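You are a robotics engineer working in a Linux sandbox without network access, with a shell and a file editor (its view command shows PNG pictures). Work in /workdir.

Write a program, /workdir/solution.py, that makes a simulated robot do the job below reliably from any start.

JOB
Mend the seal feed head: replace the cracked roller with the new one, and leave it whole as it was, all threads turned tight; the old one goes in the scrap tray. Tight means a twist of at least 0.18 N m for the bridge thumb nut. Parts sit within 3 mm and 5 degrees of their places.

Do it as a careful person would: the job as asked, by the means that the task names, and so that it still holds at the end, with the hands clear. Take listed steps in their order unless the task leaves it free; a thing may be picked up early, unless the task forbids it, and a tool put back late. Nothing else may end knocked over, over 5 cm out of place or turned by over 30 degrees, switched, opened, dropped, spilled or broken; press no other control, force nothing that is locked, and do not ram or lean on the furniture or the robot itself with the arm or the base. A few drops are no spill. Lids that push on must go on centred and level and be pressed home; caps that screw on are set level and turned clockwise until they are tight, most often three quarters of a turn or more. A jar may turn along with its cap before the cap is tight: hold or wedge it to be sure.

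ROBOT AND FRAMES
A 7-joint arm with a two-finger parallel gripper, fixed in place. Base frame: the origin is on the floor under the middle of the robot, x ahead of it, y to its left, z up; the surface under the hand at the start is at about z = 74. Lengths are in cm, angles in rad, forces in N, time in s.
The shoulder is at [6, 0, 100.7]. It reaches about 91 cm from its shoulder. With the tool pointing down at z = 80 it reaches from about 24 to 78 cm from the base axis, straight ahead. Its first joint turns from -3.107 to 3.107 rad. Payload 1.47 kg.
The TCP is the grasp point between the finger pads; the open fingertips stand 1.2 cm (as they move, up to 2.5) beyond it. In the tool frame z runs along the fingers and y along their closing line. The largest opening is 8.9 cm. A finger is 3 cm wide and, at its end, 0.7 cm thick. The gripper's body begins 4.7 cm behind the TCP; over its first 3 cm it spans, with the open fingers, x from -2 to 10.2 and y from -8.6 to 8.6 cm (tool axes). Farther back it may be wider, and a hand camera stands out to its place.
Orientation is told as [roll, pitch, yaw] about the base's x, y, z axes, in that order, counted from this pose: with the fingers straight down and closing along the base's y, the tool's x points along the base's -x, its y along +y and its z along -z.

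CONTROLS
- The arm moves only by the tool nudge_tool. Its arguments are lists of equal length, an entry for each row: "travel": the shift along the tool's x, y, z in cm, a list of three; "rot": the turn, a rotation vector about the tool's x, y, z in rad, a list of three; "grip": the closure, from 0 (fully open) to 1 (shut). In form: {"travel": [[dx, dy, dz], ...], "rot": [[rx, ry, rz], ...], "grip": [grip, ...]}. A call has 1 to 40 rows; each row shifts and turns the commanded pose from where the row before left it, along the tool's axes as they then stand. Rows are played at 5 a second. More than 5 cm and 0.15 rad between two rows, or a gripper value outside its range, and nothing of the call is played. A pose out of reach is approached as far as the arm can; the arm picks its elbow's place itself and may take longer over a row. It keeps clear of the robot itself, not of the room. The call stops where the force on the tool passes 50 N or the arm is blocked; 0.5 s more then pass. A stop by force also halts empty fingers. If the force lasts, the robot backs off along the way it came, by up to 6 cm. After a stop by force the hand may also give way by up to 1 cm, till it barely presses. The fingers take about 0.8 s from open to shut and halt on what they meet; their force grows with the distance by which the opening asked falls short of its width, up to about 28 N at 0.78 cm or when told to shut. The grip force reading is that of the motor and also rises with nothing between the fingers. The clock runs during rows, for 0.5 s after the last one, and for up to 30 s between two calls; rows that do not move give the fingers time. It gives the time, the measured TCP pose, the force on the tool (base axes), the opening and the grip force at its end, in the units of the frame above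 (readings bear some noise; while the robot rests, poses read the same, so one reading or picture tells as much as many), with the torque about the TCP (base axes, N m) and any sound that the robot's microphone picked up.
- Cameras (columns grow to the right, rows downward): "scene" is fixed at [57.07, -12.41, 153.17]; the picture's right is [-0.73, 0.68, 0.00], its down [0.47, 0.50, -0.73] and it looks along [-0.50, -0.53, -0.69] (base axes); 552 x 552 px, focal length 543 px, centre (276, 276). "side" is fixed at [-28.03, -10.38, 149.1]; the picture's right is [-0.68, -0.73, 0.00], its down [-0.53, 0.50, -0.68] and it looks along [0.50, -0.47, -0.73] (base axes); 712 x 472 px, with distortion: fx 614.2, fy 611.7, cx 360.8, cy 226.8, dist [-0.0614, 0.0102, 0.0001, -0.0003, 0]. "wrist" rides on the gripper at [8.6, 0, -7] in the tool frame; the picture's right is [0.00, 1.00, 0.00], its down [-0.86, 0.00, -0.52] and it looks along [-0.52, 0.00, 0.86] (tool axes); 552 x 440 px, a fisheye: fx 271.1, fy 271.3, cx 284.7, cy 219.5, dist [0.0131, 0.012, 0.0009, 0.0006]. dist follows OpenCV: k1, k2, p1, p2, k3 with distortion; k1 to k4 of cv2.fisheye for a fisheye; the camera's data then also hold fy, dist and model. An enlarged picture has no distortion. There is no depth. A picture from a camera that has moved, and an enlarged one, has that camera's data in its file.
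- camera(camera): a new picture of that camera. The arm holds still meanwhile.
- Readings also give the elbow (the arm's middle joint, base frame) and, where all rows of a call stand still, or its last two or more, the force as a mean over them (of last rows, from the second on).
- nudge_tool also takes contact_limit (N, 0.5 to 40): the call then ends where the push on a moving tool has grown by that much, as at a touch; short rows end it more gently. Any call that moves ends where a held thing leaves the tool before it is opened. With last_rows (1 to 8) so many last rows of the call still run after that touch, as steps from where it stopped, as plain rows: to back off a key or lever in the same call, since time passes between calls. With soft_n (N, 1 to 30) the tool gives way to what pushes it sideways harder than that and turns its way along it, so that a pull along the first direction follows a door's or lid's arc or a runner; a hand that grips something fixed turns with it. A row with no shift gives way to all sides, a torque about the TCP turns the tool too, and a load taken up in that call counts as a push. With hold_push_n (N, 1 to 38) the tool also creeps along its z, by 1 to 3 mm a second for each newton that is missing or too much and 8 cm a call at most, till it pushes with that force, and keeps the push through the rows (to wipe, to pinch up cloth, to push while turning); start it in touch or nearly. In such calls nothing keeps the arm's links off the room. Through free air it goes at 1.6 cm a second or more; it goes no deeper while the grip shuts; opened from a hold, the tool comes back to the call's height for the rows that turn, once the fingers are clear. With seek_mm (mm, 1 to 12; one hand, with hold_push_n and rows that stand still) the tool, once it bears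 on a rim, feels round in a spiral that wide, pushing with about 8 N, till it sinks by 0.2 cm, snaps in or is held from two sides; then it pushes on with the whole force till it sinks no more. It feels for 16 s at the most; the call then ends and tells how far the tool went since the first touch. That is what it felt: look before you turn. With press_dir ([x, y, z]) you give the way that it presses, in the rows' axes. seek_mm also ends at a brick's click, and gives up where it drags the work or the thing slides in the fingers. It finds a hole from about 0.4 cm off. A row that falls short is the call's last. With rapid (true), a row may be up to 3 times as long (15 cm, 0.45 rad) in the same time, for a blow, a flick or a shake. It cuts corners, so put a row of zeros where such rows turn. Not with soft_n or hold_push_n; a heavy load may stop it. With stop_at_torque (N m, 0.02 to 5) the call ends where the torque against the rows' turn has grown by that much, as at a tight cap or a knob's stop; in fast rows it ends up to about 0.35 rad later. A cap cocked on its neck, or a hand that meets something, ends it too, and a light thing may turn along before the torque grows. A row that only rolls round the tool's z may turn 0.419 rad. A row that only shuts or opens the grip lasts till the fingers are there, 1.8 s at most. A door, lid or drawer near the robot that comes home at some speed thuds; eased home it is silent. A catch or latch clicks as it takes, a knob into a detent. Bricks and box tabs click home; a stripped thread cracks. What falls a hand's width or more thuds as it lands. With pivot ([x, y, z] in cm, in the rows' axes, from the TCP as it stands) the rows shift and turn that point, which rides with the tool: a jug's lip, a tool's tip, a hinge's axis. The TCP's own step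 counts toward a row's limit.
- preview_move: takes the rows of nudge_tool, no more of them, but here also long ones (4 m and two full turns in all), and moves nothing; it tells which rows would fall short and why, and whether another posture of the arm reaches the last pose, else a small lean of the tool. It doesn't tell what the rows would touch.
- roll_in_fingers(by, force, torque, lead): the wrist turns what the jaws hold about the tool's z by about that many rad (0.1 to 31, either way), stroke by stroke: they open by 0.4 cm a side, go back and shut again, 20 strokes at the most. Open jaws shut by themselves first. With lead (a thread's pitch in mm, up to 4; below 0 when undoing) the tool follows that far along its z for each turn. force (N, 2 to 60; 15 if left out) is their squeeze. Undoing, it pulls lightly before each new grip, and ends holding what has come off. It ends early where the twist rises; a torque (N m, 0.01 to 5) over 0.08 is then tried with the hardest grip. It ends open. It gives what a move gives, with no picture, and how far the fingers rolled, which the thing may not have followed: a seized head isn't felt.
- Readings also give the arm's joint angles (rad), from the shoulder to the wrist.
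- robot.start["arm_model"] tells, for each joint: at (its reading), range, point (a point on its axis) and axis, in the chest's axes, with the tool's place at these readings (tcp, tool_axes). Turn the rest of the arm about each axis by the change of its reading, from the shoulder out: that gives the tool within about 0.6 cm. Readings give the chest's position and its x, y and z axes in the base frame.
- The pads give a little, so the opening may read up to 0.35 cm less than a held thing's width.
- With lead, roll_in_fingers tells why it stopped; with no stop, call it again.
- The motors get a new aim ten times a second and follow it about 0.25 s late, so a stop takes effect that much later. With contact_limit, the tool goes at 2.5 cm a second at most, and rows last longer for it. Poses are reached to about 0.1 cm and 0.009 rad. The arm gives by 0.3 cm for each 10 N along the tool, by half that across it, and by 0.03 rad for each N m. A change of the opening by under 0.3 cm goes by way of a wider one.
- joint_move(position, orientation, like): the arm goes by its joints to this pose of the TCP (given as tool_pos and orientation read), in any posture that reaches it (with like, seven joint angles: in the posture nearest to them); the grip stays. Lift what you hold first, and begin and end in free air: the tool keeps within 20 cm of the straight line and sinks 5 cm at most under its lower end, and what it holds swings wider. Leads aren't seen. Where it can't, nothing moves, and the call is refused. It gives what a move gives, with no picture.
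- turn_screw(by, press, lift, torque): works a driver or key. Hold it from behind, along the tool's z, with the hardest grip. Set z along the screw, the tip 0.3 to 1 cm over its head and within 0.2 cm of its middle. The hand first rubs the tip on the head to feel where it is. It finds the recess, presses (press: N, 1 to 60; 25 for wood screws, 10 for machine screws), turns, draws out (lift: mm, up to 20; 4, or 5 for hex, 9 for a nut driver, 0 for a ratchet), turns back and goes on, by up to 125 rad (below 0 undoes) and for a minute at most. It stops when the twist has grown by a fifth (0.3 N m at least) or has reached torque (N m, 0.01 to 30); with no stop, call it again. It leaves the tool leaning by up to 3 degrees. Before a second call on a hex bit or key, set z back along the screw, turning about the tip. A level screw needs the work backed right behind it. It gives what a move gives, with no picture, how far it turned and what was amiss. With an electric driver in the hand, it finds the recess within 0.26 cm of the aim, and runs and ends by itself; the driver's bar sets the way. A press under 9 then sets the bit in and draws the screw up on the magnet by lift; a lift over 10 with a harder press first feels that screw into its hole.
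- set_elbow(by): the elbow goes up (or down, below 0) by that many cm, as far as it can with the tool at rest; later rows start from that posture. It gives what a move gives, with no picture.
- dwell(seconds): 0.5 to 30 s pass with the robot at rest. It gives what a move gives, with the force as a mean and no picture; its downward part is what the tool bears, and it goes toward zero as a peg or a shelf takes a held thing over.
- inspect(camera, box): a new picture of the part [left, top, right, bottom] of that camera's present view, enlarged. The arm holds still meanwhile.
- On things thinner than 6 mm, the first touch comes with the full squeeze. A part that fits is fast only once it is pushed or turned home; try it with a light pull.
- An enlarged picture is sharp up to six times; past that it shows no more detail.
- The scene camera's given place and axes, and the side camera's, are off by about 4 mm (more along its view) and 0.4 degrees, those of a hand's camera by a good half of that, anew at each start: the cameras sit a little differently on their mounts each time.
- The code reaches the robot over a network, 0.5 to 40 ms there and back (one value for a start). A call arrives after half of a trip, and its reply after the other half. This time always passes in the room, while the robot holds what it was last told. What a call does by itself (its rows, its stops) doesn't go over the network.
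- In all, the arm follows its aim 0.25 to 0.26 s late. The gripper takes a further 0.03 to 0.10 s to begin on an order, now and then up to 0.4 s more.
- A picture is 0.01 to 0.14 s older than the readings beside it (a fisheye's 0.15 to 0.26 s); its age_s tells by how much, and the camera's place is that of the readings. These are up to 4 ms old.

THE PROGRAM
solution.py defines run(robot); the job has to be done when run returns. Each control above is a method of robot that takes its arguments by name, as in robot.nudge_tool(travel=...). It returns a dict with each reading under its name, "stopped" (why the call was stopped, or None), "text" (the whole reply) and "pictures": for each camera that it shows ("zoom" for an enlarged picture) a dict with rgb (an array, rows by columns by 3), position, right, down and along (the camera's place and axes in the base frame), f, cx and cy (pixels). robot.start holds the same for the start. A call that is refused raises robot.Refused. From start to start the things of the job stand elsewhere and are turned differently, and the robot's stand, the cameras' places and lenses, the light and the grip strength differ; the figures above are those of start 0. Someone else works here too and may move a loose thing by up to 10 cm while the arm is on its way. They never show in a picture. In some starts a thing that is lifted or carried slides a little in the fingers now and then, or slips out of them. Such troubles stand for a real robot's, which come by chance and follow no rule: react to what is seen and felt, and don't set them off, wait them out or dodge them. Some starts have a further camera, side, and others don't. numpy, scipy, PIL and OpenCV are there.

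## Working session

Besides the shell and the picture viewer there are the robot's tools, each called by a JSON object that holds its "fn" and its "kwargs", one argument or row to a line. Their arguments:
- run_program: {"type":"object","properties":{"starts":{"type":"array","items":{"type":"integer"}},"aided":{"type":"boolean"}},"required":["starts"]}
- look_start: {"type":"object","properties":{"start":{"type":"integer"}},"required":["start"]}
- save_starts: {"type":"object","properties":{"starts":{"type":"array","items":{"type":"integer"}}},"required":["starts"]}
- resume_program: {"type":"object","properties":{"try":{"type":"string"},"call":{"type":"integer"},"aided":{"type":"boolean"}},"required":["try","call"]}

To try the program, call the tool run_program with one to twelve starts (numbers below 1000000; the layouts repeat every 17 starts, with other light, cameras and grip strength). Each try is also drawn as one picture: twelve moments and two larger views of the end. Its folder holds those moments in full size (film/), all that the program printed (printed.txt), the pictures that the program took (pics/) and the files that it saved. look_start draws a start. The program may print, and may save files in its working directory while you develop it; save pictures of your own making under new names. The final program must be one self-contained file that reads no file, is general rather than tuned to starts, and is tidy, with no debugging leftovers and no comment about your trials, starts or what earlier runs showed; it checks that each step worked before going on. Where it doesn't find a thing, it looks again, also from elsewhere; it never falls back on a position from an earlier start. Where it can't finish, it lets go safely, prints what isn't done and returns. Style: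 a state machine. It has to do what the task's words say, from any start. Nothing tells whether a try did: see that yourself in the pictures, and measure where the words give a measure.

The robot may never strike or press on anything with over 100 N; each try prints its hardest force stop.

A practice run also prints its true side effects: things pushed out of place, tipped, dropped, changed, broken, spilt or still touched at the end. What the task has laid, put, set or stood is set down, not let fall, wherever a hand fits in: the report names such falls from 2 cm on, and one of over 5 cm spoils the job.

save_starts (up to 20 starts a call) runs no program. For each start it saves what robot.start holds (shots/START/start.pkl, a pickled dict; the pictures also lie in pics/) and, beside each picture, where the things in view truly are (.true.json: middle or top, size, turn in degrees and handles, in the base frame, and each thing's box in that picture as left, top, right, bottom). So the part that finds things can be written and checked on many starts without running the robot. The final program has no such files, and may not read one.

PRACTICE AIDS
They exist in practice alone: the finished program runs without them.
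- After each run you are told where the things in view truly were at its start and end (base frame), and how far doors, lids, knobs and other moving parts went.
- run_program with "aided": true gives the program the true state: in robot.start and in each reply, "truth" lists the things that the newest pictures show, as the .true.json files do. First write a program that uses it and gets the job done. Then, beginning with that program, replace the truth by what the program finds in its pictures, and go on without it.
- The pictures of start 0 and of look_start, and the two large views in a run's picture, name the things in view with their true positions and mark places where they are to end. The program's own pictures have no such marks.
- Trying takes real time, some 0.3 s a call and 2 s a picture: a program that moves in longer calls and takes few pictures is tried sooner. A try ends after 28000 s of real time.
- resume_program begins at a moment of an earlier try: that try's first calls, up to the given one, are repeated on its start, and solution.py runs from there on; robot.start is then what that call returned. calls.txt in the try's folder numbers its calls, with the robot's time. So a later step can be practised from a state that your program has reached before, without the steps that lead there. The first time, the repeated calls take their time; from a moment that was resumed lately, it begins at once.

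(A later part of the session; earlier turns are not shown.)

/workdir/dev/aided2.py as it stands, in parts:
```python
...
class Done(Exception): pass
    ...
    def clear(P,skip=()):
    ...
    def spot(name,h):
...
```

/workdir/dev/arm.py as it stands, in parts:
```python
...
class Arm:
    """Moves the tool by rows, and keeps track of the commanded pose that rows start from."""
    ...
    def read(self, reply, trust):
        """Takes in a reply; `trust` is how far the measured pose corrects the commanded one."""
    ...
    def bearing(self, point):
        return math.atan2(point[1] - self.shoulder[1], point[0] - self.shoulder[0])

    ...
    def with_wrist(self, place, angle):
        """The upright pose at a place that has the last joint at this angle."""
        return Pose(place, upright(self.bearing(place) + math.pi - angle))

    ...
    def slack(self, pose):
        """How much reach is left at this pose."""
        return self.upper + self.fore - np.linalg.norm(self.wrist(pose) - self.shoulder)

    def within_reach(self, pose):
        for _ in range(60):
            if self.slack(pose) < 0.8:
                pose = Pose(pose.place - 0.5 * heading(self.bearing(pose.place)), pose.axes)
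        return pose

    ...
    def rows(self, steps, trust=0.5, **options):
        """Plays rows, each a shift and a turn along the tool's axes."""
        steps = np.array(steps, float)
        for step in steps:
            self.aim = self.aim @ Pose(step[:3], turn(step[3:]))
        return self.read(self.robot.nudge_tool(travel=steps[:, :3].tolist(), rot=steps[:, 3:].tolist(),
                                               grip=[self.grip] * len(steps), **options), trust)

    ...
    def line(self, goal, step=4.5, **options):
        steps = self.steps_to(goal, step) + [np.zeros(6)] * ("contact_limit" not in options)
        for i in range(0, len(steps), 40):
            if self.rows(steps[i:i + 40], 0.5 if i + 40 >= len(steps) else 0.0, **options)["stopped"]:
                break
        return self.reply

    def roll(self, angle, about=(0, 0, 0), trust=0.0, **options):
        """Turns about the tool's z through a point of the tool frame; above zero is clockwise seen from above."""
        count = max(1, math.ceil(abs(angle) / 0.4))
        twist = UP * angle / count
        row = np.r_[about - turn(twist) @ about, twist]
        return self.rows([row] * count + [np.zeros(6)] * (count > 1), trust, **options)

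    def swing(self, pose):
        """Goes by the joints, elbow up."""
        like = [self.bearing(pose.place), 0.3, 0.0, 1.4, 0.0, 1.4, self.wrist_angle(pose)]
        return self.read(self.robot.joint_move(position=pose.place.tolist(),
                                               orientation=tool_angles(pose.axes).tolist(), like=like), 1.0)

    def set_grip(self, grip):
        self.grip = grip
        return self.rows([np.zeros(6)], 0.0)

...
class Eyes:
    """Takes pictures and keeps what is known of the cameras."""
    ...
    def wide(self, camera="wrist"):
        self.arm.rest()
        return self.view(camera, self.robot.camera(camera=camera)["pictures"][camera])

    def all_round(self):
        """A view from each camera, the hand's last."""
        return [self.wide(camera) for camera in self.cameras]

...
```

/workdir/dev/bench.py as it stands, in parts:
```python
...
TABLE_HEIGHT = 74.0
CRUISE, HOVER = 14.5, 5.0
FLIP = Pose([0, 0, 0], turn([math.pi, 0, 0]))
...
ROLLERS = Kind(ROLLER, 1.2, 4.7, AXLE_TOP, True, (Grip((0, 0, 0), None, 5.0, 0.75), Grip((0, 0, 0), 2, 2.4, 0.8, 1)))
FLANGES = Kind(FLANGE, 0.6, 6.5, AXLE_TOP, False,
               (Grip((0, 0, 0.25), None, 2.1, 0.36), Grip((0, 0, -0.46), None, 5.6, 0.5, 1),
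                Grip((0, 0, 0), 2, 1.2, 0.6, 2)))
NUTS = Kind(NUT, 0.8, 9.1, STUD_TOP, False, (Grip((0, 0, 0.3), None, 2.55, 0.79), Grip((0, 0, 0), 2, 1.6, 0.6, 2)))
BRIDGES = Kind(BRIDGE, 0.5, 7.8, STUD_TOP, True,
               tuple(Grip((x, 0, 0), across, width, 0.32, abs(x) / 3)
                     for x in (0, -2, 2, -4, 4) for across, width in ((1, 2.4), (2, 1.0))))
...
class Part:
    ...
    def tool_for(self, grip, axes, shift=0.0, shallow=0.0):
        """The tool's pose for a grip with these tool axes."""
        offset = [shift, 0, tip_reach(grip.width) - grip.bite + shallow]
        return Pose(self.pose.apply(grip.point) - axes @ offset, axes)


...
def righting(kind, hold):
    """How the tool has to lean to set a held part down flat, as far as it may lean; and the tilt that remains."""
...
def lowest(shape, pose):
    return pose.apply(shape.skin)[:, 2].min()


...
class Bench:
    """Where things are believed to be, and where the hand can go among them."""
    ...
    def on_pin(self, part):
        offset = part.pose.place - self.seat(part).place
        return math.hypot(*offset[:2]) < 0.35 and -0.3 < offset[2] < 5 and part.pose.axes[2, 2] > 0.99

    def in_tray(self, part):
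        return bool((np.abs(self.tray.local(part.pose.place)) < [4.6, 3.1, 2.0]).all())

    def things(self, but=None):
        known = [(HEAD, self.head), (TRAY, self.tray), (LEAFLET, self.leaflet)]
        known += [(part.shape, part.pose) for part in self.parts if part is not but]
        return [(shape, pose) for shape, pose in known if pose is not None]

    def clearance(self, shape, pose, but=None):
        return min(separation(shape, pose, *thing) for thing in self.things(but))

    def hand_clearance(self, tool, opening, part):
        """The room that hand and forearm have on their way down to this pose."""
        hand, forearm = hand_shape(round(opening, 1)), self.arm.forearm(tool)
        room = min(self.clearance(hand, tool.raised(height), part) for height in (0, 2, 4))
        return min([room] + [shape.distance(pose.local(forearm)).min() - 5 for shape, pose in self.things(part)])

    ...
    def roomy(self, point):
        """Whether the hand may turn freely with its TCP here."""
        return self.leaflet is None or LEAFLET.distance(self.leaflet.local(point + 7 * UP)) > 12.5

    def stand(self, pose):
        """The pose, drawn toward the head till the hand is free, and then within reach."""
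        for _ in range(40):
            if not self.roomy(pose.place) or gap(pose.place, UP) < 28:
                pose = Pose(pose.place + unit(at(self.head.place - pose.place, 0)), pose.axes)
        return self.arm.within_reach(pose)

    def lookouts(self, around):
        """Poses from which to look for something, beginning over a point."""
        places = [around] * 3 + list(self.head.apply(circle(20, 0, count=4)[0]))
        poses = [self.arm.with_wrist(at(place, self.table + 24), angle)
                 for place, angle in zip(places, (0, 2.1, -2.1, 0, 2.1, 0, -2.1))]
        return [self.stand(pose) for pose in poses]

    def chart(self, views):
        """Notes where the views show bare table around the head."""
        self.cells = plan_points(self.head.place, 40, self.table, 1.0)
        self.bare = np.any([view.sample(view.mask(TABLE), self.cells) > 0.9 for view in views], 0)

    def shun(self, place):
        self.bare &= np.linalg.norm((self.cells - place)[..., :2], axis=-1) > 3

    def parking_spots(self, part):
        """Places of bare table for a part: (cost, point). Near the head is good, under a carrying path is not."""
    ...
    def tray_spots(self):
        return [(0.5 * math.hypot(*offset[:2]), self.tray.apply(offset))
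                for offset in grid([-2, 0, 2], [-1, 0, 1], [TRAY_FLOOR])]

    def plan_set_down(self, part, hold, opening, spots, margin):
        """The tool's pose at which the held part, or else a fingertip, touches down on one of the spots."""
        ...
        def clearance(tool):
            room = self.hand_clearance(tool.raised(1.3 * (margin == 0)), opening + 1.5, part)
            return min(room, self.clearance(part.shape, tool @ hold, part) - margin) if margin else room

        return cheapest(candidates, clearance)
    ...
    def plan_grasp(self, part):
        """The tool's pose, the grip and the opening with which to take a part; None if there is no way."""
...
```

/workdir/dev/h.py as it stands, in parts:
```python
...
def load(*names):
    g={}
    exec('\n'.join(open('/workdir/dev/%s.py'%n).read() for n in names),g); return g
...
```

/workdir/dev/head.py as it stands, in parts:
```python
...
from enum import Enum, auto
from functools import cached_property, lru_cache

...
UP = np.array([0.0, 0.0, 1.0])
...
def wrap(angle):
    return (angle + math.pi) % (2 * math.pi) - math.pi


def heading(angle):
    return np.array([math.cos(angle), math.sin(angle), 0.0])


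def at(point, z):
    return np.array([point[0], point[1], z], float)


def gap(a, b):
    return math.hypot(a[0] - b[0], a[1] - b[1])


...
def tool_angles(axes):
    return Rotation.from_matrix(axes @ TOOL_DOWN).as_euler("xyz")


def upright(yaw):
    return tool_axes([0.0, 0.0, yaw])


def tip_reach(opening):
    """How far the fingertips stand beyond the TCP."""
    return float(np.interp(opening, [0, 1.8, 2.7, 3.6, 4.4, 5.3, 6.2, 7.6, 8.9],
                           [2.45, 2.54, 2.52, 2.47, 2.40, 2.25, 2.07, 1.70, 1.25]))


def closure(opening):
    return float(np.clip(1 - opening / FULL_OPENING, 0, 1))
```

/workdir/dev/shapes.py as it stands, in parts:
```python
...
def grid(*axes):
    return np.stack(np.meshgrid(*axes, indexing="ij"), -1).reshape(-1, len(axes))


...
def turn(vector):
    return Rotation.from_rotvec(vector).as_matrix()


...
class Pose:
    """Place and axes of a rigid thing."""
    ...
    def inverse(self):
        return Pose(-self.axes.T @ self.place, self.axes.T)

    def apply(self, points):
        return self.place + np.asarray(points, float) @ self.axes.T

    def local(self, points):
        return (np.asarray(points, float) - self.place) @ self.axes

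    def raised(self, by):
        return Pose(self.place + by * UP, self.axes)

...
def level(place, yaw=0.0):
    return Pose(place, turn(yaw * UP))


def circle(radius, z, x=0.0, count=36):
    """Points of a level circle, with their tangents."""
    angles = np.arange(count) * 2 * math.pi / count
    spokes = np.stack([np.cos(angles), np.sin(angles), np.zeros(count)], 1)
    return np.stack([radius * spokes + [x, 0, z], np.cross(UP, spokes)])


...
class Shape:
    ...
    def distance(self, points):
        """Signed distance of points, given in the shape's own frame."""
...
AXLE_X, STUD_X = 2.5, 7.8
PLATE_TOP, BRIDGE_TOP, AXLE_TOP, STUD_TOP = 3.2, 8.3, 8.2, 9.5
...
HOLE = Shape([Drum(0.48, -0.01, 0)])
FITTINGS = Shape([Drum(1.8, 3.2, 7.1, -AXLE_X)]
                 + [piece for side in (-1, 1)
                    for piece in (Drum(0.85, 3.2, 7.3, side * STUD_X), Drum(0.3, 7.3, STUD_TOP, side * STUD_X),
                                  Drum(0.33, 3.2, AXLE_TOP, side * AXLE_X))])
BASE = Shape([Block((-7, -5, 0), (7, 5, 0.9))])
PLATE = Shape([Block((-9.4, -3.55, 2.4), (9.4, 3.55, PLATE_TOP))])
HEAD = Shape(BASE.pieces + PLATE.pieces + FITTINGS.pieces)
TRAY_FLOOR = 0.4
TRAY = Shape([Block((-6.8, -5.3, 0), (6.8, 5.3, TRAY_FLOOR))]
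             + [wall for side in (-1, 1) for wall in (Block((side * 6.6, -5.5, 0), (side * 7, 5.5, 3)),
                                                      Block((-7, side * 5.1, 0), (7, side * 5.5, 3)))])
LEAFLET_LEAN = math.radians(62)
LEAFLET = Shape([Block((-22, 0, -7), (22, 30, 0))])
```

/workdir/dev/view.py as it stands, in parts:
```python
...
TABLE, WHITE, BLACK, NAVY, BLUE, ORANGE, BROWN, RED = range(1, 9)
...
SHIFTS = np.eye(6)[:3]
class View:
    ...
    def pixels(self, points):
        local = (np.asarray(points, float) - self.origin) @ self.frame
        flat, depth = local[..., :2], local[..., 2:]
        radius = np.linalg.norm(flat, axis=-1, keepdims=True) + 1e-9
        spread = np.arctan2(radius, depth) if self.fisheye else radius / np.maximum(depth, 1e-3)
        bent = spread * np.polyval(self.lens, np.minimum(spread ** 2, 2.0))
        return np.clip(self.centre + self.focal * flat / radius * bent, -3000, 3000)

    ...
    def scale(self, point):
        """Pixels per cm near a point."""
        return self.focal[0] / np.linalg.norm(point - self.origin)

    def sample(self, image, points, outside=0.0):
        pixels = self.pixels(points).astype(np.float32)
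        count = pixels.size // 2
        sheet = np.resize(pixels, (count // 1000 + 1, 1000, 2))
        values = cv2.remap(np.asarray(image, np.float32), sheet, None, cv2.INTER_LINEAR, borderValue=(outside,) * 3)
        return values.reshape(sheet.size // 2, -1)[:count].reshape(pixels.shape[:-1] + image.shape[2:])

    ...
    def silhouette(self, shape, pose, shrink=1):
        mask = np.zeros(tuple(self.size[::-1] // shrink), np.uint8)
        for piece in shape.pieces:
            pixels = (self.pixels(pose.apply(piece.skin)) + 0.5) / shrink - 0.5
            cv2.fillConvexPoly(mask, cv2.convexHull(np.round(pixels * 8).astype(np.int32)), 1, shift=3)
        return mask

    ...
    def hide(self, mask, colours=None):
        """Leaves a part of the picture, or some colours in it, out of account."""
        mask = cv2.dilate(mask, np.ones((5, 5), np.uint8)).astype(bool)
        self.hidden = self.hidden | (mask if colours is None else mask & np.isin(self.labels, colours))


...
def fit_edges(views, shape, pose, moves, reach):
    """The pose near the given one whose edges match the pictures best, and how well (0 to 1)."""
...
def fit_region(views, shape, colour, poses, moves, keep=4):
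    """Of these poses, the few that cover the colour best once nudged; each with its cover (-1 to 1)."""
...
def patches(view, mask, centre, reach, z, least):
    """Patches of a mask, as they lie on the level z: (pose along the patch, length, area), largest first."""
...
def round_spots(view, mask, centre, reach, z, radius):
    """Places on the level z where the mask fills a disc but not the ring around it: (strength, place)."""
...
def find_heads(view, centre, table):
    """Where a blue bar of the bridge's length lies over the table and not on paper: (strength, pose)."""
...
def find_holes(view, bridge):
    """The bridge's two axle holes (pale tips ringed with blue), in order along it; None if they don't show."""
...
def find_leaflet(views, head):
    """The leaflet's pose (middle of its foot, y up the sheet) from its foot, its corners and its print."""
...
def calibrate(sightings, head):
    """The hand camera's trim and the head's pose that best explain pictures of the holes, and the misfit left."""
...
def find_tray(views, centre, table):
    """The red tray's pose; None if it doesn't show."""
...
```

```bash
cd /workdir/dev; python3 - <<'E'
s=open('bench.py').read()
s=s.replace('''            room = self.hand_clearance(tool.raised(1.3 * (margin == 0)), opening + 1.5, part)
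            return min(room, self.clearance(part.shape, tool @ hold, part) - margin) if margin else room
''','''            above = tool.raised(1.2)
            return min(self.hand_clearance(above, opening + 1.5, part),
                       self.clearance(part.shape, above @ hold, part) - margin)
''')
open('bench.py','w').write(s)
E
cat > find.py <<'E'


# ---------------------------------------------------------------- finding parts

def sightings(views, part, bench):
    """Places where wide views show something of the part's colour and size, likeliest first."""
    found = []
    for view in views:
        mask = view.mask(part.colour)
        for floor, reach in ((0, 60), (PLATE_TOP, 12), (BRIDGE_TOP, 12)):
            z = bench.table + floor + part.kind.half_height
            if part.kind is BRIDGES:
                spots = [(min(area / 40, 1), pose.place) for pose, _, area in patches(view, mask, bench.head.place, reach, z, 8)]
            else:
                spots = round_spots(view, mask, bench.head.place, reach, z, min(part.shape.radius, 2.4))
            for strength, place in spots:
                if floor == 0 or PLATE.distance(bench.head.local(at(place, bench.table + PLATE_TOP))) < 1:
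                    found.append((strength - gap(place, (part.pose or bench.head).place) / 60, place))
    return [place for _, place in sorted(found, key=lambda spot: -spot[0])]


def attitudes(kind):
    """Ways in which a part may lie, coarsely."""
    if kind is BRIDGES:
        angles = grid([0, -0.5, 0.5, math.pi / 2], [0, -0.2, 0.2, -0.45, 0.45], np.arange(0, math.pi, 0.1))
        return Rotation.from_euler("xyz", angles).as_matrix()
    tilts = np.arange(0, 5 if kind.two_faced else 9) * math.pi / 8
    return [turn(tilt * heading(yaw)) for tilt in tilts
            for yaw in np.linspace(0, 2 * math.pi, max(1, round(16 * math.sin(tilt))), endpoint=False)]


def free_moves(part, pose):
    """Shifts, and the turns that change the part's looks."""
    axes = pose.axes.T / [[1.2], [9], [9]] if part.kind is BRIDGES else pose.axes.T[:2] / part.shape.radius
    return np.vstack([SHIFTS, np.hstack([np.zeros_like(axes), axes])])


def locate(views, part, near, table):
    """A part's pose, however it lies, from views of it from several sides; with its cover and edge score."""
    ticks = np.arange(-5, 5.1, 0.4)
    points = at(near, table) + grid(ticks, ticks, np.arange(0.5, 11, 0.4))
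    share = 1.0
    for view in views:
        mask = cv2.resize(view.mask(part.colour).astype(np.float32), None, fx=0.25, fy=0.25, interpolation=cv2.INTER_AREA)
        mask = cv2.GaussianBlur(mask, (0, 0), 0.125 * part.shape.radius * view.scale(near))
        share *= view.sample(cv2.resize(mask, tuple(view.size)), points) + 0.02
    poses = [Pose(points[share.argmax()], axes) for axes in attitudes(part.kind)]
    results = []
    for pose, cover in fit_region(views, part.shape, part.colour, poses, SHIFTS, keep=8):
        for reach in (0.3, 0.1):
            pose, score = fit_edges(views, part.shape, pose, free_moves(part, pose), reach)
        results.append((pose, cover, score))
    pose, cover, score = max(results, key=lambda result: result[2] + 0.2 * result[1])
    if part.kind.two_faced and pose.axes[2, 2] < 0:
        pose = pose @ FLIP
    if pose.axes[2, 2] > 0.985:
        pose, _ = fit_edges(views, part.shape, level(pose.place, pose.yaw), SHIFTS, 0.1)
    return pose, cover, score
E
cat > job.py <<'E'


# ---------------------------------------------------------------- the job

class State(Enum):
    SURVEY = auto()
    MEASURE = auto()
    NEXT = auto()
    SEARCH = auto()
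    GRASP = auto()
    UNSCREW = auto()
    LIFT = auto()
    PARK = auto()
    SCRAP = auto()
    MOUNT = auto()
    SCREW = auto()
    CHECK = auto()
    RETREAT = auto()
    DONE = auto()


class Trouble(Exception):
    """A step didn't work; it can be tried again."""


class Job:
    """The state machine. Each state is a method that returns the next state."""

    STROKE = 2.2
    THREAD = 0.6
    RISE_PER_RAD = 0.1 / (2 * math.pi)
    TIGHT, ENOUGH = 0.3, 0.22
    MOST_SETBACKS = 10

    def __init__(self, robot):
        self.robot, self.arm = robot, Arm(robot)
        self.eyes, self.bench = Eyes(robot, self.arm), Bench(self.arm)
        bench = self.bench
        self.goals = [(part, State.PARK) for part in bench.nuts + [bench.bridge, bench.flange]]
        self.goals += [(bench.old, State.SCRAP)]
        self.goals += [(part, State.MOUNT) for part in [bench.new, bench.flange, bench.bridge] + bench.nuts]
        self.part = self.goal = self.grip = self.hold = None
        self.setbacks = 0
        self.finished = False

    def run(self):
        state = State.SURVEY
        while state is not State.DONE:
            try:
                state = getattr(self, state.name.lower())()
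            except (Trouble, self.robot.Refused) as trouble:
                state = self.recover(state, trouble)

    def recover(self, state, trouble):
        print(f"{state.name.lower()}: {trouble}")
        self.setbacks += 1
        if state is State.RETREAT:
            return State.DONE
        if self.setbacks > self.MOST_SETBACKS:
            return State.RETREAT
        if self.part is None:
            return State.SURVEY
        if self.hold is not None:
            return State.PARK
        if self.grip is not None:
            self.let_go()
        return State.SEARCH

    # ---- moving

    def check_hold(self):
        lost = self.hold is not None and (self.arm.opening < self.grip.width - 0.6
                                          or "left the tool" in (self.arm.reply["stopped"] or ""))
        if lost:
            self.part.pose, self.hold = self.arm.pose @ self.hold, None
            raise Trouble(f"the {self.part.name} slipped out of the fingers")

    def touches(self, goal, limit, step):
        """Moves toward a pose, feeling its way; tells whether it ended on a touch."""
        stopped = self.arm.line(goal, step, contact_limit=limit)["stopped"]
        self.check_hold()
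        return bool(stopped)

    def go(self, goal):
        """A straight move through free air."""
        lag = Rotation.from_matrix(self.arm.pose.axes.T @ goal.axes).magnitude()
        if np.linalg.norm(goal.place - self.arm.pose.place) > 0.4 or lag > 0.03:
            stopped = self.arm.line(goal, 4.5 if self.hold is None else 3.0)["stopped"]
            self.check_hold()
            if stopped or np.linalg.norm(goal.place - self.arm.pose.place) > 2:
                raise Trouble(f"the hand didn't get through ({stopped or 'out of reach'})")

    def settle(self, goal):
        """Closes in on a pose that is near already."""
        for _ in range(4):
            self.arm.line(goal, 1.0)
            self.check_hold()
            if np.linalg.norm(goal.place - self.arm.pose.place) < 0.08:
                break

    def travel(self, goal):
        """Rises, crosses over everything with the tool upright, and comes down gently on the goal."""
        arm, bench = self.arm, self.bench
        here = arm.aim
        if gap(here.place, goal.place) > 1.5 or Rotation.from_matrix(here.axes.T @ goal.axes).magnitude() > 0.15:
            turns = [here.axes, upright(here.yaw + math.pi), upright(goal.yaw + math.pi), goal.axes]
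            hang = 0 if self.hold is None else min(lowest(self.part.shape, Pose(0 * UP, axes) @ self.hold) for axes in turns)
            cruise = bench.table + CRUISE + max(0.0, -hang - 3)
            start, end = (at(pose.place, max(cruise, pose.place[2])) for pose in (here, goal))
            legs = [arm.within_reach(Pose(start, turns[0])), bench.stand(Pose(start, turns[1])),
                    bench.stand(Pose(end, turns[2])), arm.within_reach(Pose(end, turns[3]))]
            if not all(bench.roomy(point) and gap(point, UP) > 26 for point in np.linspace(legs[1].place, legs[2].place, 9)):
                legs.insert(2, Pose(at(bench.head.place, cruise), bench.work_axes))
            if arm.slack(Pose(start, turns[0])) < 0.8:
                self.go(here.raised(max(0.0, min(HOVER, cruise - here.place[2]))))
            for leg in legs:
                self.go(leg)
        if goal.place[2] > min(arm.pose.place[2], bench.table + CRUISE) - 0.5:
            self.go(goal)
        elif self.touches(goal, 5, 0.5):
            raise Trouble("the hand met something on its way down")

    def let_go(self):
        self.hold = None
        self.arm.set_grip(closure(self.grip.width + 1.5))
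        self.grip = None

    def withdraw(self):
        """Lets go and rises clear of the part."""
        self.let_go()
        self.go(self.arm.aim.raised(HOVER))

    # ---- looking

    def masked(self, view, part):
        """The view, with what is known to be there and isn't this part left out of account."""
        bench = self.bench
        others = [other for other in bench.parts if other is not part and other.pose is not None]
        if self.hold is not None:
            self.part.pose = self.arm.pose @ self.hold
        view.screens += [(HEAD, bench.head)] + [(other.shape, other.pose) for other in others]
        for shape, pose in ((FITTINGS, bench.head), (BASE, bench.head)):
            view.hide(view.silhouette(shape, pose), (WHITE, BLACK) if shape is FITTINGS else (BLACK,))
        for other in others:
            view.hide(view.silhouette(other.shape, other.pose), (other.colour,))
        if bench.leaflet is not None:
            view.hide(view.silhouette(LEAFLET, bench.leaflet))
        return view

    def close_up(self, part, margin=1.5):
        return self.masked(self.eyes.close_up(part.pose.apply(part.shape.skin), margin), part)

    def looks(self, around):
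        """Views from one place after another, for as long as more are asked for."""
        for pose in self.bench.lookouts(around):
            self.travel(pose)
            yield self.eyes.all_round()

    def confirm(self, part):
        """Checks in a close-up that the part lies about where and as it is believed to, and corrects its pose."""
        views, shape = [self.close_up(part, 2.0)], part.shape
        if self.bench.on_pin(part):
            pose, score = fit_edges(views, shape, part.pose, SHIFTS[2:], 0.3)
            found = score > 0.3
        else:
            pose, cover = fit_region(views, shape, part.colour, [part.pose], part.slides)[0]
            pose, score = fit_edges(views, shape, pose, part.slides, 0.35)
            rival = 0 if part.kind.two_faced else fit_edges(views, shape, pose @ FLIP, part.slides, 0.8)[1]
            found = cover > 0.5 and score > max(0.4, rival)
        if not found:
            raise Trouble(f"the {part.name} isn't where it was")
        shift, part.pose = gap(pose.place, part.pose.place), pose
        return shift

    def measure_hold(self):
        """Sees how the part sits in the fingers."""
        part, tool = self.part, self.arm.pose
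        part.pose = tool @ self.hold
        views = [self.close_up(part, 2.0)]
        self.check_hold()
        shifts = np.hstack([tool.axes.T, np.zeros((3, 3))])
        pitch = np.r_[0, 0, 0, tool.axes[:, 1] / part.shape.radius]
        pose, score = fit_edges(views, part.shape, part.pose, shifts[:2], 0.2)
        slid, _ = fit_edges(views, part.shape, pose, np.vstack([shifts[::2], pitch]), 0.9)
        slid, slid_score = fit_edges(views, part.shape, slid, np.vstack([shifts, pitch]), 0.1)
        if slid_score > score + 0.04:
            pose = slid
        self.hold = tool.inverse() @ pose

    def held_plainly(self):
        """Whether the part is held as it has to be to go on its pin or into the tray."""
        kind, hold = self.part.kind, self.hold
        plain = kind.grips[0]
        depth = tip_reach(plain.width) - plain.bite + plain.point[2]
        return (self.grip is plain and hold.axes[2, 2] < -0.997 and abs(hold.place[0]) < 0.7
                and abs(hold.place[2] - depth) < 0.6)

    def sight_tray(self):
        """Finds the tray anew; tells how far that is from where it was believed to be."""
        bench = self.bench
        before = (bench.tray or bench.head).place
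        for views in chain([[self.eyes.wide()]], self.looks(before)):
            tray = find_tray([self.masked(views[-1], None)], bench.head.place, bench.table)
            if tray is not None:
                bench.tray = tray
                return gap(tray.place, before)
        raise Trouble("the scrap tray isn't to be seen")

    def examine(self, near):
        """Looks at a place from three sides; tells whether the part is there."""
        part, bench, views = self.part, self.bench, []
        ends = [at(near, bench.table), at(near, near[2] + 3)]
        for angle in np.array([1.9, 0, -1.9]) * math.copysign(1, self.arm.joints[6]):
            self.travel(bench.stand(self.arm.with_wrist(at(near, bench.table + CRUISE + 1.5), angle)))
            views.append(self.masked(self.eyes.close_up(ends, part.shape.radius + 3), part))
        pose, cover, score = locate(views, part, near, bench.table)
        if cover < 0.4 or score < 0.35:
            return False
        part.pose = pose
        return True

    # ---- states

    def survey(self):
        """Finds the head from afar, goes over it and finds the leaflet behind it."""
        arm, bench = self.arm, self.bench
        self.go(arm.within_reach(Pose(at(arm.pose.place, max(arm.pose.place[2], TABLE_HEIGHT + 36)), arm.pose.axes)))
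        views, ahead = self.eyes.first_views, arm.bearing(arm.pose.place)

        def swing_to(bearing, axes=None):
            pose = arm.with_wrist(at(arm.shoulder + 50 * heading(bearing), TABLE_HEIGHT + 35), 0)
            arm.swing(pose if axes is None else Pose(pose.place, axes))

        for sweep in (0, 0.7, -0.7, 1.4, -1.4, None):
            heads = [head for view in views for head in find_heads(view, 0 * UP, TABLE_HEIGHT)]
            if heads and not self.setbacks or heads and sweep:
                break
            if sweep is None:
                raise Trouble("the feed head isn't to be seen")
            swing_to(np.clip(ahead + sweep, -2.8, 2.8))
            views = self.eyes.all_round()
        rough = max(heads, key=lambda head: head[0])[1]
        bench.head = level(at(rough.place, TABLE_HEIGHT), rough.yaw)
        swing_to(arm.bearing(rough.place), bench.work_axes)
        self.go(arm.within_reach(Pose(at(rough.place, TABLE_HEIGHT + 31), bench.work_axes)))
        above = self.eyes.wide()
        heads = [pose for _, pose in find_heads(above, rough.place, TABLE_HEIGHT) if gap(pose.place, rough.place) < 10]
        if not heads:
            raise Trouble("the feed head doesn't show from above")
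        bench.head = level(at(heads[0].place, TABLE_HEIGHT), heads[0].yaw)
        bench.leaflet = find_leaflet([views[0], above], bench.head)
        self.surveyed = [*views, above]
        return State.MEASURE

    def measure(self):
        """Feels the bridge's height, measures head and hand camera together, and finds the other things."""
        arm, bench, eyes = self.arm, self.bench, self.eyes
        top = Pose([0, 0, BRIDGE_TOP])
        arm.grip = 1.0
        self.go(Pose(at(bench.head.place, bench.table + CRUISE + 1), bench.work_axes))
        holes = find_holes(eyes.close_up((bench.head @ top).apply([[-4, 0, 0], [4, 0, 0]]), 2), bench.head @ top)
        if holes is None:
            raise Trouble("the bridge's holes don't show")
        span = (holes[1] - holes[0]) * np.sign((holes[1] - holes[0]) @ bench.head.axes[:, 0])
        bench.head = level(at(holes.mean(0), bench.table), math.atan2(span[1], span[0]))
        contact = Pose(bench.head.place + (BRIDGE_TOP + tip_reach(0)) * UP, bench.work_axes)
        if self.touches(contact.raised(1.2), 3, 0.4) or self.touches(contact.raised(-1.5), 3, 0.15):
            bench.head = bench.head.raised(arm.pose.place[2] - contact.place[2])
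        else:
            raise Trouble("the bridge isn't to be felt")

        arm.grip = 0.0
        views, seen = [], []
        for angle, along in zip(np.array([2.1, 0.7, -0.7, -2.1]), (3.5, -3.5, 3.5, -3.5)):
            self.travel(bench.stand(arm.with_wrist(bench.head.apply([along, 0, CRUISE + 1]), angle)))
            views.append(eyes.close_up((bench.head @ top).apply([[-4, 0, 0], [4, 0, 0]]), 2))
            self.surveyed.append(eyes.wide())
            holes = find_holes(views[-1], bench.head @ top)
            if holes is not None:
                seen.append((views[-1].picture, views[-1].pixels(holes[np.argsort(bench.head.local(holes)[:, 0])])))
        if len(seen) < 3:
            raise Trouble("the bridge's holes don't show")
        trim, head, misfit = calibrate(seen, bench.head)
        if misfit > 0.12:
            raise Trouble("the views of the bridge disagree")
        eyes.trim = trim
        views = [eyes.view("wrist", view.picture, wide=False) for view in views]

        def flange_cover(head):
            seat = head @ Pose([AXLE_X, 0, FLANGES.seat_height])
            return sum(view.sample(view.mask(WHITE), seat.apply(circle(2.4, -0.32)[0])).mean() for view in views)

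        bench.head = max((head, level(head.place, head.yaw + math.pi)), key=flange_cover)
        for part in bench.parts:
            part.pose = None if part is bench.new else bench.seat(part)
        bench.chart(self.surveyed)
        self.find_loose_things()
        return State.NEXT

    def find_loose_things(self):
        bench = self.bench
        first = [self.eyes.view("wrist", view.picture, wide=False) for view in self.surveyed[-5:]]
        for views in chain([first], self.looks(bench.head.place)):
            views = [self.masked(view, bench.new) for view in views]
            bench.tray = bench.tray or find_tray(views, bench.head.place, bench.table)
            places = sightings(views, bench.new, bench)
            if places and bench.new.pose is None:
                bench.new.pose = Pose(at(places[0], bench.table + ROLLERS.half_height))
            if bench.tray and bench.new.pose:
                return
        raise Trouble("the new roller or the scrap tray isn't to be seen")

    def next(self):
        """Takes up the next goal."""
        if not self.goals:
            return State.CHECK
        self.part, self.goal = self.goals[0]
        self.setbacks = 0
        return State.GRASP

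    def goal_reached(self):
        self.goals.pop(0)
        return State.NEXT

    def search(self):
        """Finds the part when it isn't where it was."""
        part, bench = self.part, self.bench
        self.arm.grip = closure(max(self.arm.opening, 4.0))
        tried = []
        if gap(part.pose.place, bench.seat(part).place) < 1.5 and self.examine(bench.seat(part).place):
            return State.GRASP
        for views in self.looks(part.pose.place):
            places = sightings([self.masked(view, part) for view in views[-1:]], part, bench)
            for place in [place for place in places if all(gap(place, other) > 2.5 for other in tried)][:2]:
                tried.append(place)
                if self.examine(place):
                    return State.GRASP
        raise Trouble(f"the {part.name} isn't to be found")

    def grasp(self):
        """Comes down round the part, sees that it is still there, and shuts the fingers on it."""
        arm, part = self.arm, self.part
        plan = self.bench.plan_grasp(part)
        if plan is None:
            raise Trouble(f"the fingers can't get at the {part.name}")
        tool, grip, opening = plan
        relative = part.pose.inverse() @ tool
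        arm.grip = closure(opening)
        self.travel(tool.raised(HOVER))
        if self.confirm(part) > 1.0:
            return State.GRASP
        tool = part.pose @ relative
        self.settle(tool.raised(3.0))
        if self.touches(tool, 5, 0.5) and arm.pose.place[2] > tool.place[2] + 0.3:
            raise Trouble(f"the fingers met something over the {part.name}")
        self.settle(Pose(at(tool.place, max(tool.place[2], arm.pose.place[2] * bool(arm.reply["stopped"]))), tool.axes))
        if self.confirm(part) > 0.4:
            raise Trouble(f"the {part.name} has moved")
        self.grip = grip
        arm.set_grip(1.0)
        if abs(arm.opening - grip.width) > 0.45:
            raise Trouble(f"the fingers didn't close on the {part.name}")
        return State.UNSCREW if part.kind is NUTS and self.bench.on_pin(part) else State.LIFT

    def regrip(self, wrist, height, grip):
        """Opens, turns the last joint to an angle, and takes the nut on its stud anew at a height over its seat."""
        arm, nut = self.arm, self.part
        nut.pose = self.bench.seat(nut).raised(height)
        arm.set_grip(closure(self.grip.width + 1.5))
        arm.roll(wrist - arm.joints[6], trust=0.3)
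        self.settle(nut.tool_for(self.grip, upright(arm.aim.yaw + math.pi)))
        arm.set_grip(grip)
        if abs(arm.opening - self.grip.width) > 0.45:
            raise Trouble(f"the fingers didn't close on the {nut.name}")

    def thread_holds(self):
        """Pulls lightly on the nut."""
        return bool(self.arm.line(self.arm.aim.raised(0.45), 0.1, contact_limit=4)["stopped"])

    def unscrew(self):
        """Turns the nut anticlockwise, stroke by stroke, till it comes off."""
        nut = self.part
        height = max(0.0, nut.pose.place[2] - self.bench.seat(nut).place[2])
        for _ in range(16):
            if height > self.THREAD - 0.15:
                before = self.arm.pose.place[2]
                if not self.thread_holds():
                    nut.pose = self.bench.seat(nut).raised(height + self.arm.pose.place[2] - before)
                    return State.LIFT
            self.regrip(self.STROKE, min(height, self.THREAD), 1.0)
            self.arm.roll(-2 * self.STROKE)
            height = min(height + 2 * self.STROKE * self.RISE_PER_RAD, self.THREAD)
        raise Trouble(f"the {nut.name} doesn't come off")

    def lift(self):
        """Draws the part straight up and sees how it sits in the fingers."""
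        arm, part = self.arm, self.part
        hold = arm.pose.inverse() @ part.pose
        self.hold = Pose(hold.place * [1, self.grip.point[2] != 0 and abs(hold.axes[1, 2]) > 0.1, 1], hold.axes)
        rise = max(self.bench.table + part.kind.pin_top + 0.8 - lowest(part.shape, part.pose), 1.0)
        if self.touches(arm.aim.raised(rise if self.bench.on_pin(part) else 3.0), 15, 0.5):
            self.hold = None
            raise Trouble(f"the {part.name} is caught")
        self.measure_hold()
        return self.goal if self.held_plainly() else State.PARK

    def set_down(self, tool):
        """Lowers the part till it touches, and lets go."""
        self.travel(tool.raised(1.5))
        if not self.touches(tool.raised(-1.0), 3, 0.2):
            self.bench.shun(tool.place)
            raise Trouble(f"nothing bears the {self.part.name} there")
        self.part.pose = self.arm.pose @ self.hold
        self.withdraw()

    def park(self):
        """Lays the part on bare table, as flat as the wrist allows."""
        part, bench = self.part, self.bench
        tool = bench.plan_set_down(part, self.hold, self.grip.width, bench.parking_spots(part), 2.0)
        if tool is None:
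            raise Trouble(f"there is no room for the {part.name}")
        tilt = righting(part.kind, self.hold)[1]
        try:
            self.set_down(tool)
        except Trouble:
            bench.shun(tool.place)
            raise
        if tilt > 0.3:
            self.setbacks += 1
            return State.SEARCH
        part.pose = level(at(part.pose.place, bench.table + part.kind.half_height), part.pose.yaw)
        self.confirm(part)
        if self.goal is State.PARK:
            return self.goal_reached()
        self.setbacks += 1
        return State.GRASP if self.setbacks <= self.MOST_SETBACKS else State.RETREAT

    def scrap(self):
        """Lays the cracked roller in the tray."""
        part, bench = self.part, self.bench
        tool = bench.plan_set_down(part, self.hold, self.grip.width, bench.tray_spots(), 0.0)
        if tool is None:
            raise Trouble("the hand can't get into the tray")
        self.travel(self.arm.within_reach(Pose(at(tool.place, bench.table + CRUISE), tool.axes)))
        if self.sight_tray() > 1.0:
            return State.SCRAP
        self.set_down(tool)
        part.pose = level(at(part.pose.place, bench.table + TRAY_FLOOR + part.kind.half_height))
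        self.confirm(part)
        self.sight_tray()
        if not bench.in_tray(part):
            raise Trouble(f"the {part.name} isn't in the tray")
        return self.goal_reached()

    def mount(self):
        """Sets the part on its pin and lets it down."""
        arm, part, bench = self.arm, self.part, self.bench
        seat = bench.seat(part).raised(self.THREAD * (part.kind is NUTS))
        axes = arm.with_wrist(seat.place, -self.STROKE).axes if part.kind is NUTS else bench.work_axes
        entry = bench.table + part.kind.pin_top + part.kind.half_height - seat.place[2]

        def tool(height):
            return Pose(seat.place + height * UP - axes @ self.hold.place, axes)

        self.travel(tool(entry + 1.3))
        self.settle(tool(entry + 1.0))
        self.measure_hold()
        if not self.held_plainly():
            raise Trouble(f"the {part.name} has slid in the fingers")
        self.settle(tool(entry + 0.4))
        self.touches(tool(-0.6), 4, 0.2)
        if arm.pose.place[2] > tool(0.3).place[2]:
            arm.rows(np.zeros((5, 6)), trust=1.0, hold_push_n=6, seek_mm=4)
            self.check_hold()
            self.touches(Pose(at(arm.aim.place, tool(-0.6).place[2]), arm.aim.axes), 4, 0.2)
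        if arm.pose.place[2] > tool(0.3).place[2]:
            raise Trouble(f"the {part.name} doesn't go down on its pin")
        if part.kind is NUTS:
            return State.SCREW
        part.pose = seat
        self.withdraw()
        self.confirm_seated(part)
        return self.goal_reached()

    def confirm_seated(self, part):
        part.pose = self.bench.seat(part)
        self.confirm(part)
        if abs(part.pose.place[2] - self.bench.seat(part).place[2]) > 0.25:
            raise Trouble(f"the {part.name} isn't down on its seat")
        part.pose = self.bench.seat(part)

    def screw(self):
        """Starts the nut on its thread, runs it down and tightens it."""
        arm, nut = self.arm, self.part
        arm.roll(self.STROKE - arm.joints[6], self.hold.place, 1.0, hold_push_n=3, stop_at_torque=0.12)
        if not self.thread_holds():
            raise Trouble(f"the {nut.name} hasn't caught its thread")
        self.hold, height = None, self.THREAD
        for _ in range(16):
            height = max(0.0, height - 2 * self.STROKE * self.RISE_PER_RAD)
            self.regrip(-self.STROKE, height, closure(2.1))
            if arm.roll(2 * self.STROKE, stop_at_torque=0.12)["stopped"] and self.tighten(height):
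                self.withdraw()
                self.confirm_seated(nut)
                return self.goal_reached()
        raise Trouble(f"the {nut.name} doesn't get tight")

    def tighten(self, height):
        """Turns on in small steps with the hardest grip; tells whether the twist has come up."""
        self.regrip(-1.5, min(height, 0.1), 1.0)
        twists = []
        while len(twists) < (45 if max(twists, default=0) > 0.15 else 12):
            twists.append(self.arm.roll(0.065)["ft_torque"][2])
            if sum(twists[-2:]) > 2 * self.TIGHT:
                return True
        return np.convolve(twists, np.ones(3) / 3).max() > self.ENOUGH

    def check(self):
        """Sees once more that the cracked roller lies in the tray."""
        bench = self.bench
        self.goals, self.part, self.goal = [(bench.old, State.SCRAP)], bench.old, State.SCRAP
        self.travel(bench.stand(self.arm.with_wrist(at(bench.old.pose.place, bench.table + CRUISE), 0)))
        self.sight_tray()
        self.confirm(bench.old)
        if not bench.in_tray(bench.old):
            return State.GRASP
        self.goals.clear()
        return State.RETREAT

    def retreat(self):
        """Sets down what is still held, takes the hand clear, and tells what isn't done."""
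        arm = self.arm
        for part, goal in self.goals:
            verb = {State.PARK: "taken off", State.SCRAP: "in the scrap tray", State.MOUNT: "fitted"}[goal]
            print(f"Not done: the {part.name} isn't {verb}.")
        if self.hold is not None:
            arm.line(arm.aim.raised(self.bench.table - arm.aim.place[2]), 0.3, contact_limit=3)
        if self.grip is not None:
            self.let_go()
        self.go(arm.within_reach(Pose(at(arm.aim.place, max(arm.aim.place[2], TABLE_HEIGHT + 24)), arm.aim.axes)))
        return State.DONE


def run(robot):
    Job(robot).run()
E
sed -i 's/^from functools import cached_property, lru_cache/from functools import cached_property, lru_cache\nfrom itertools import chain/' head.py
cat > wrap.py <<'E'


# ---- practice only
import pickle, time, traceback
_LOG = []
_TRACE = []
def _strip(r):
    r = dict(r)
    if r.get("pictures"):
        r["pictures"] = {k: {a: b for a, b in p.items() if a != "rgb"} for k, p in r["pictures"].items()}
    return r
class _Spy:
    def __init__(self, robot):
        self._r, self.start, self.Refused = robot, robot.start, robot.Refused
        self.truth = robot.start.get("truth")
    def __getattr__(self, name):
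        def call(**k):
            try:
                r = getattr(self._r, name)(**k)
            except self.Refused as e:
                _LOG.append((name, k, {"refused": str(e)})); raise
            _LOG.append((name, k, _strip(r))); return r
        return call
def note(*a):
    _TRACE.append("%4d " % len(_LOG) + " ".join(str(np.round(x, 3)) if isinstance(x, (float, np.ndarray)) else str(x) for x in a))
def _traced(name):
    f = getattr(Job, name)
    def g(self, *a):
        note(name.upper(), self.part and self.part.name, self.arm.reply.get("time_s"), "cpu %.0f" % time.process_time(), *[x for x in a if isinstance(x, Exception)])
        return f(self, *a)
    setattr(Job, name, g)
for _s in State:
    if _s is not State.DONE: _traced(_s.name.lower())
_traced("recover")
def _watch(name):
    f = globals()[name]
    def g(*a, **k):
        r = f(*a, **k)
        if name == "fit_edges" and a[1] is not HOLE and len(a[0]) == 1: note("   edges", len(a[3]), a[4], r[0].place, "d", r[0].place - a[2].place, "up %.3f" % r[0].axes[2, 2], float(r[1]))
        if name == "fit_region" and a[1] is not TRAY and len(a[0]) == 1: note("   region", r[0][0].place, float(r[0][1]))
        if name == "locate": note("   locate", r[0].place, r[0].axes[:, 2], float(r[1]), float(r[2]))
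        if name == "calibrate": note("   cal", r[0], r[1].place, r[1].yaw, float(r[2]))
        if name in ("find_tray", "find_leaflet"): note("   " + name, r and r.place, r and r.yaw)
        return r
    globals()[name] = g
for _n in ("fit_edges", "fit_region", "locate", "calibrate", "find_tray", "find_leaflet"): _watch(_n)
HOOKS = []
def run(robot):
    job = None
    try:
        job = Job(_Spy(robot))
        for h in HOOKS: h(job)
        job.run()
        print("END goals left", len(job.goals), "t", job.arm.reply["time_s"], "calls", len(_LOG), "cpu %.0f" % time.process_time())
    except Exception:
        print(traceback.format_exc()[-900:])
        if getattr(robot, "replay", False): raise
    finally:
        if not getattr(robot, "replay", False):
            pickle.dump((robot.start, _LOG), open("calls.pkl", "wb"))
            open("trace.txt", "w").write("\n".join(_TRACE) + "\n")
E
cat > build.sh <<'E'
#!/bin/bash
cd /workdir/dev; cat head.py shapes.py view.py arm.py bench.py find.py job.py "$@" > ../solution.py; python3 -m py_compile ../solution.py; wc ../solution.py
E
chmod +x build.sh; ./build.sh wrap.py; python3 -m pyflakes ../solution.py 2>&1 | head
```

```text
 1627  8437 75634 ../solution.py
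python3.13: No module named pyflakes
```

```bash
cd /workdir/dev; cat > t_plan.py <<'E'
from h import *
import json,types
g=load('head','shapes','view','arm','bench','find','job'); globals().update(g)
def world(s):
    st=pickle.load(open(f'/workdir/shots/{s}/start.pkl','rb'))
    T={}
    for f in glob.glob(f'/workdir/shots/{s}/pics/*.true.json'):
        j=json.load(open(f)); j=j if isinstance(j,list) else j.get('things',j)
        for t in j:
            c=t.get('centre',t.get('middle'))
            if c is not None: T[t['name']]=dict(t,centre=np.array(c,float))
    arm=Arm(types.SimpleNamespace(start=st)); b=Bench(arm)
    o=T['axle bridge']['centre']; u=(T.get('cracked roller') or T['guide flange'])['centre']-o
    b.head=level(at(o,74),math.atan2(u[1],u[0]))
    b.tray=level(at(T['scrap tray']['centre'],74),math.radians(T['scrap tray']['yaw']))
    ly=math.radians(T['leaflet']['yaw']); 
    L=level(at(T['leaflet']['centre'],74),ly)
    if (L.place-b.head.place)@L.axes[:,1]<0: L=level(L.place,ly+math.pi)
    b.leaflet=L@Pose([0,-9.65,0],turn([LEAFLET_LEAN,0,0]))
    for p in b.parts: p.pose=b.seat(p)
    b.new.pose=Pose(T['new roller']['centre'])
    eyes=Eyes(types.SimpleNamespace(start=st),arm)
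    b.chart(eyes.first_views)
    return b,arm,T
if __name__=='__main__':
  for s in range(17):
    b,arm,T=world(s); t0=time.time(); out=[]
    for p in b.nuts+[b.bridge,b.flange,b.old]:
        tool,grip,op=b.plan_grasp(p); hold=tool.inverse()@p.pose
        t=b.plan_set_down(p,hold,grip.width,b.tray_spots() if p is b.old else b.parking_spots(p),0 if p is b.old else 2)
        p.pose=t@hold; l=(b.tray if p is b.old else b.head).local(p.pose.place)
        out.append('(%.0f,%.0f|%.1f c%.1f)'%(l[0],l[1],wrap(t.yaw-Pose(0*UP,b.work_axes).yaw),b.hand_clearance(t.raised(1.2),grip.width+1.5,p)))
    for p in [b.new,b.flange,b.bridge]+b.nuts:
        pl=b.plan_grasp(p)
        if pl is None: out.append('NONE'); continue
        tool,grip,op=pl; a=tool_angles(tool.axes)
        out.append('[%.2f %.1f c%.1f]'%(a[1],op,b.hand_clearance(tool,op,p))); p.pose=b.seat(p)
    print(s,'%.0fs'%(time.time()-t0),*out)
E
python3 t_plan.py
```

```text
0 6s (-2,10|0.0 c2.0) (4,12|0.0 c3.1) (2,18|0.0 c1.9) (12,10|0.0 c3.1) (0,0|0.5 c1.8) [0.00 6.7 c2.3] [0.00 3.8 c2.0] [0.00 4.1 c1.2] [0.00 4.2 c1.6] [0.00 4.2 c2.8]Traceback (most recent call last):
  File "/workdir/dev/t_plan.py", line 27, in <module>
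    b,arm,T=world(s); t0=time.time(); out=[]
            ~~~~~^^^
  File "/workdir/dev/t_plan.py", line 16, in world
    ly=math.radians(T['leaflet']['yaw']);
                    ~^^^^^^^^^^^
KeyError: 'leaflet'
```

```bash
cd /workdir/dev; python3 - <<'E'
s=open('t_plan.py').read()
s=s.replace("""    ly=math.radians""","""    if 'leaflet' not in T:
        for r in RUNS:
            if r.endswith('start%d'%s):
                for e in log(r).values():
                    t=tr(e,'leaflet')
                    if t: T['leaflet']=dict(t,centre=np.array(t['centre'],float))
    if 'leaflet' not in T: T['leaflet']=dict(centre=o-27.8*b.head.axes[:,1],yaw=math.degrees(b.head.yaw))
    ly=math.radians""")
open('t_plan.py','w').write(s)
E
python3 t_plan.py
```

```text
0 5s (-2,10|0.0 c2.0) (4,12|0.0 c3.1) (2,18|0.0 c1.9) (12,10|0.0 c3.1) (0,0|0.5 c1.8) [0.00 6.7 c2.3] [0.00 3.8 c2.0] [0.00 4.1 c1.2] [0.00 4.2 c1.6] [0.00 4.2 c2.8]
1 5s (-2,10|0.0 c2.0) (4,12|0.0 c3.1) (-0,18|0.0 c2.7) (12,10|0.0 c3.1) (0,0|-0.5 c1.7) [0.00 6.7 c2.5] [0.00 3.8 c2.0] [0.00 4.1 c2.2] [0.00 4.2 c1.6] [0.00 4.2 c2.8]Traceback (most recent call last):
  File "/workdir/dev/t_plan.py", line 34, in <module>
    b,arm,T=world(s); t0=time.time(); out=[]
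            ~~~~~^^^
  File "/workdir/dev/t_plan.py", line 15, in world
    b.tray=level(at(T['scrap tray']['centre'],74),math.radians(T['scrap tray']['yaw']))
                    ~^^^^^^^^^^^^^^
KeyError: 'scrap tray'
```

```bash
cd /workdir/dev; python3 - <<'E'
s=open('t_plan.py').read()
s=s.replace("""    arm=Arm(types""","""    for r in RUNS:
        if r.endswith('start%d'%s):
            for e in log(r).values():
                for t in e[4]:
                    if 'centre' in t and t['name'] not in T: T[t['name']]=dict(t,centre=np.array(t['centre'],float))
    arm=Arm(types""")
s=s.replace("""    b,arm,T=world(s); t0=time.time(); out=[]""","""    try: b,arm,T=world(s)
    except KeyError as e: print(s,e); continue
    t0=time.time(); out=[]""").replace("range(17)","range(2,17)")
open('t_plan.py','w').write(s)
E
python3 t_plan.py
```

```text
2 5s (4,12|0.0 c3.1) (10,10|0.0 c2.7) (10,18|0.0 c3.5) (-16,-4|0.0 c2.0) (0,0|0.5 c1.7) [0.00 6.7 c2.1] [0.00 3.8 c1.9] [0.00 4.1 c3.1] [0.00 4.2 c2.8] [0.00 4.2 c1.6]
3 5s (-0,12|0.0 c3.2) (8,10|0.0 c2.4) (8,18|0.0 c3.5) (-10,12|0.0 c3.9) (0,0|-0.5 c1.9) [0.00 6.7 c4.4] [0.00 3.8 c3.0] [0.00 4.1 c3.1] [0.00 4.2 c2.8] [0.00 4.2 c1.6]
4 6s (-2,10|0.0 c2.0) (6,10|0.0 c1.5) (-0,18|0.0 c3.5) (14,8|0.0 c3.3) (0,0|-1.0 c1.2) [0.00 6.7 c3.6] [0.00 3.8 c3.2] [0.00 4.1 c3.1] [0.00 4.2 c1.6] [0.00 4.2 c1.4]
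5 5s (-0,12|0.0 c3.2) (6,12|0.0 c3.4) (4,20|0.0 c3.5) (14,8|0.0 c3.3) (0,0|-0.5 c1.2) [0.00 6.7 c1.1] [0.00 3.8 c3.2] [0.00 4.1 c3.1] [0.00 4.2 c2.8] [0.00 4.2 c2.8]
6 5s (-2,10|0.0 c2.0) (4,12|0.0 c3.1) (0,18|0.0 c2.7) (12,10|0.0 c3.1) (0,0|-1.0 c1.8) [0.00 6.7 c2.4] [0.00 3.8 c2.0] [0.00 4.1 c2.2] [0.00 4.2 c1.6] [0.00 4.2 c2.8]
7 5s (0,12|0.0 c3.2) (6,12|0.0 c3.4) (0,20|0.0 c3.5) (14,8|0.0 c3.3) (0,0|0.0 c1.5) [0.30 6.7 c3.1] [0.00 3.8 c3.2] [0.00 4.1 c3.1] [0.00 4.2 c2.8] [0.00 4.2 c2.8]
8 7s (-0,-12|0.0 c2.4) (6,-10|0.0 c1.5) (24,-2|0.0 c4.2) (-18,-14|0.0 c3.9) (-2,1|-1.6 c0.6) [0.00 6.7 c1.8] [0.00 3.8 c3.3] [0.00 4.1 c3.8] [0.00 4.2 c1.7] [0.00 4.2 c1.4]
9 6s (-2,10|0.0 c2.0) (6,10|0.0 c1.5) (-0,18|0.0 c3.5) (14,8|0.0 c3.3) (0,0|-1.0 c1.8) [0.00 6.7 c1.6] [0.00 3.8 c3.2] [0.00 4.1 c3.1] [0.00 4.2 c1.6] [0.00 4.2 c1.4]
10 8s (-2,10|0.0 c2.0) (4,12|0.0 c3.1) (-0,18|0.0 c2.7) (12,10|0.0 c3.1) (0,0|0.5 c1.8) [0.00 6.7 c5.5] [0.00 3.8 c2.0] [0.00 4.1 c2.2] [0.00 4.2 c1.6] [0.00 4.2 c2.8]
11 7s (-2,10|0.0 c2.0) (6,10|0.0 c1.5) (2,18|0.0 c4.1) (14,8|0.0 c3.3) (0,0|0.0 c1.8) [0.00 6.7 c3.7] [0.00 3.8 c3.2] [0.00 4.1 c3.5] [0.00 4.2 c1.6] [0.00 4.2 c1.4]
12 8s (-6,-12|0.0 c3.7) (-0,-14|0.0 c3.2) (24,-2|0.0 c4.2) (20,-10|0.0 c3.9) (0,0|-1.0 c1.2) [0.00 6.7 c1.3] [0.00 3.8 c3.3] [0.00 4.1 c3.8] [0.00 4.2 c2.8] [0.00 4.2 c2.6]
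13 8s (-2,10|0.0 c2.0) (4,12|0.0 c3.1) (-6,18|0.0 c4.1) (-12,10|0.0 c3.1) (0,0|0.0 c1.9) [0.00 6.7 c2.3] [0.00 3.8 c2.0] [0.00 4.1 c3.5] [0.00 4.2 c1.6] [0.00 4.2 c2.8]
14 7s (-2,10|0.0 c2.0) (4,12|0.0 c3.1) (-0,18|0.0 c2.7) (12,10|0.0 c3.1) (0,0|-0.5 c1.2) [0.00 6.7 c3.5] [0.00 3.8 c2.0] [0.00 4.1 c2.2] [0.00 4.2 c1.6] [0.00 4.2 c2.8]
15 7s (-0,12|0.0 c3.2) (-6,14|0.0 c3.2) (-0,22|0.0 c5.0) (-16,-4|0.0 c2.0) (0,0|-1.0 c1.8) [0.00 6.7 c2.1] [0.00 3.8 c1.9] [0.00 4.1 c4.0] [0.00 4.2 c2.8] [0.00 4.2 c4.5]
16 4s (-0,12|0.0 c3.2) (-6,12|0.0 c3.6) (-0,20|0.0 c3.5) (10,12|0.0 c3.9) (0,0|-0.5 c1.8) [0.30 6.7 c1.8] [0.00 3.8 c3.0] [0.00 4.1 c3.1] [0.00 4.2 c2.8] [0.00 4.2 c2.8]
```

```bash
cd /workdir/dev; sed -i 's/bench.parking_spots(part), 2.0)/bench.parking_spots(part), 2.8)/' job.py; ./build.sh wrap.py
```

```text
 1627  8437 75634 ../solution.py
```

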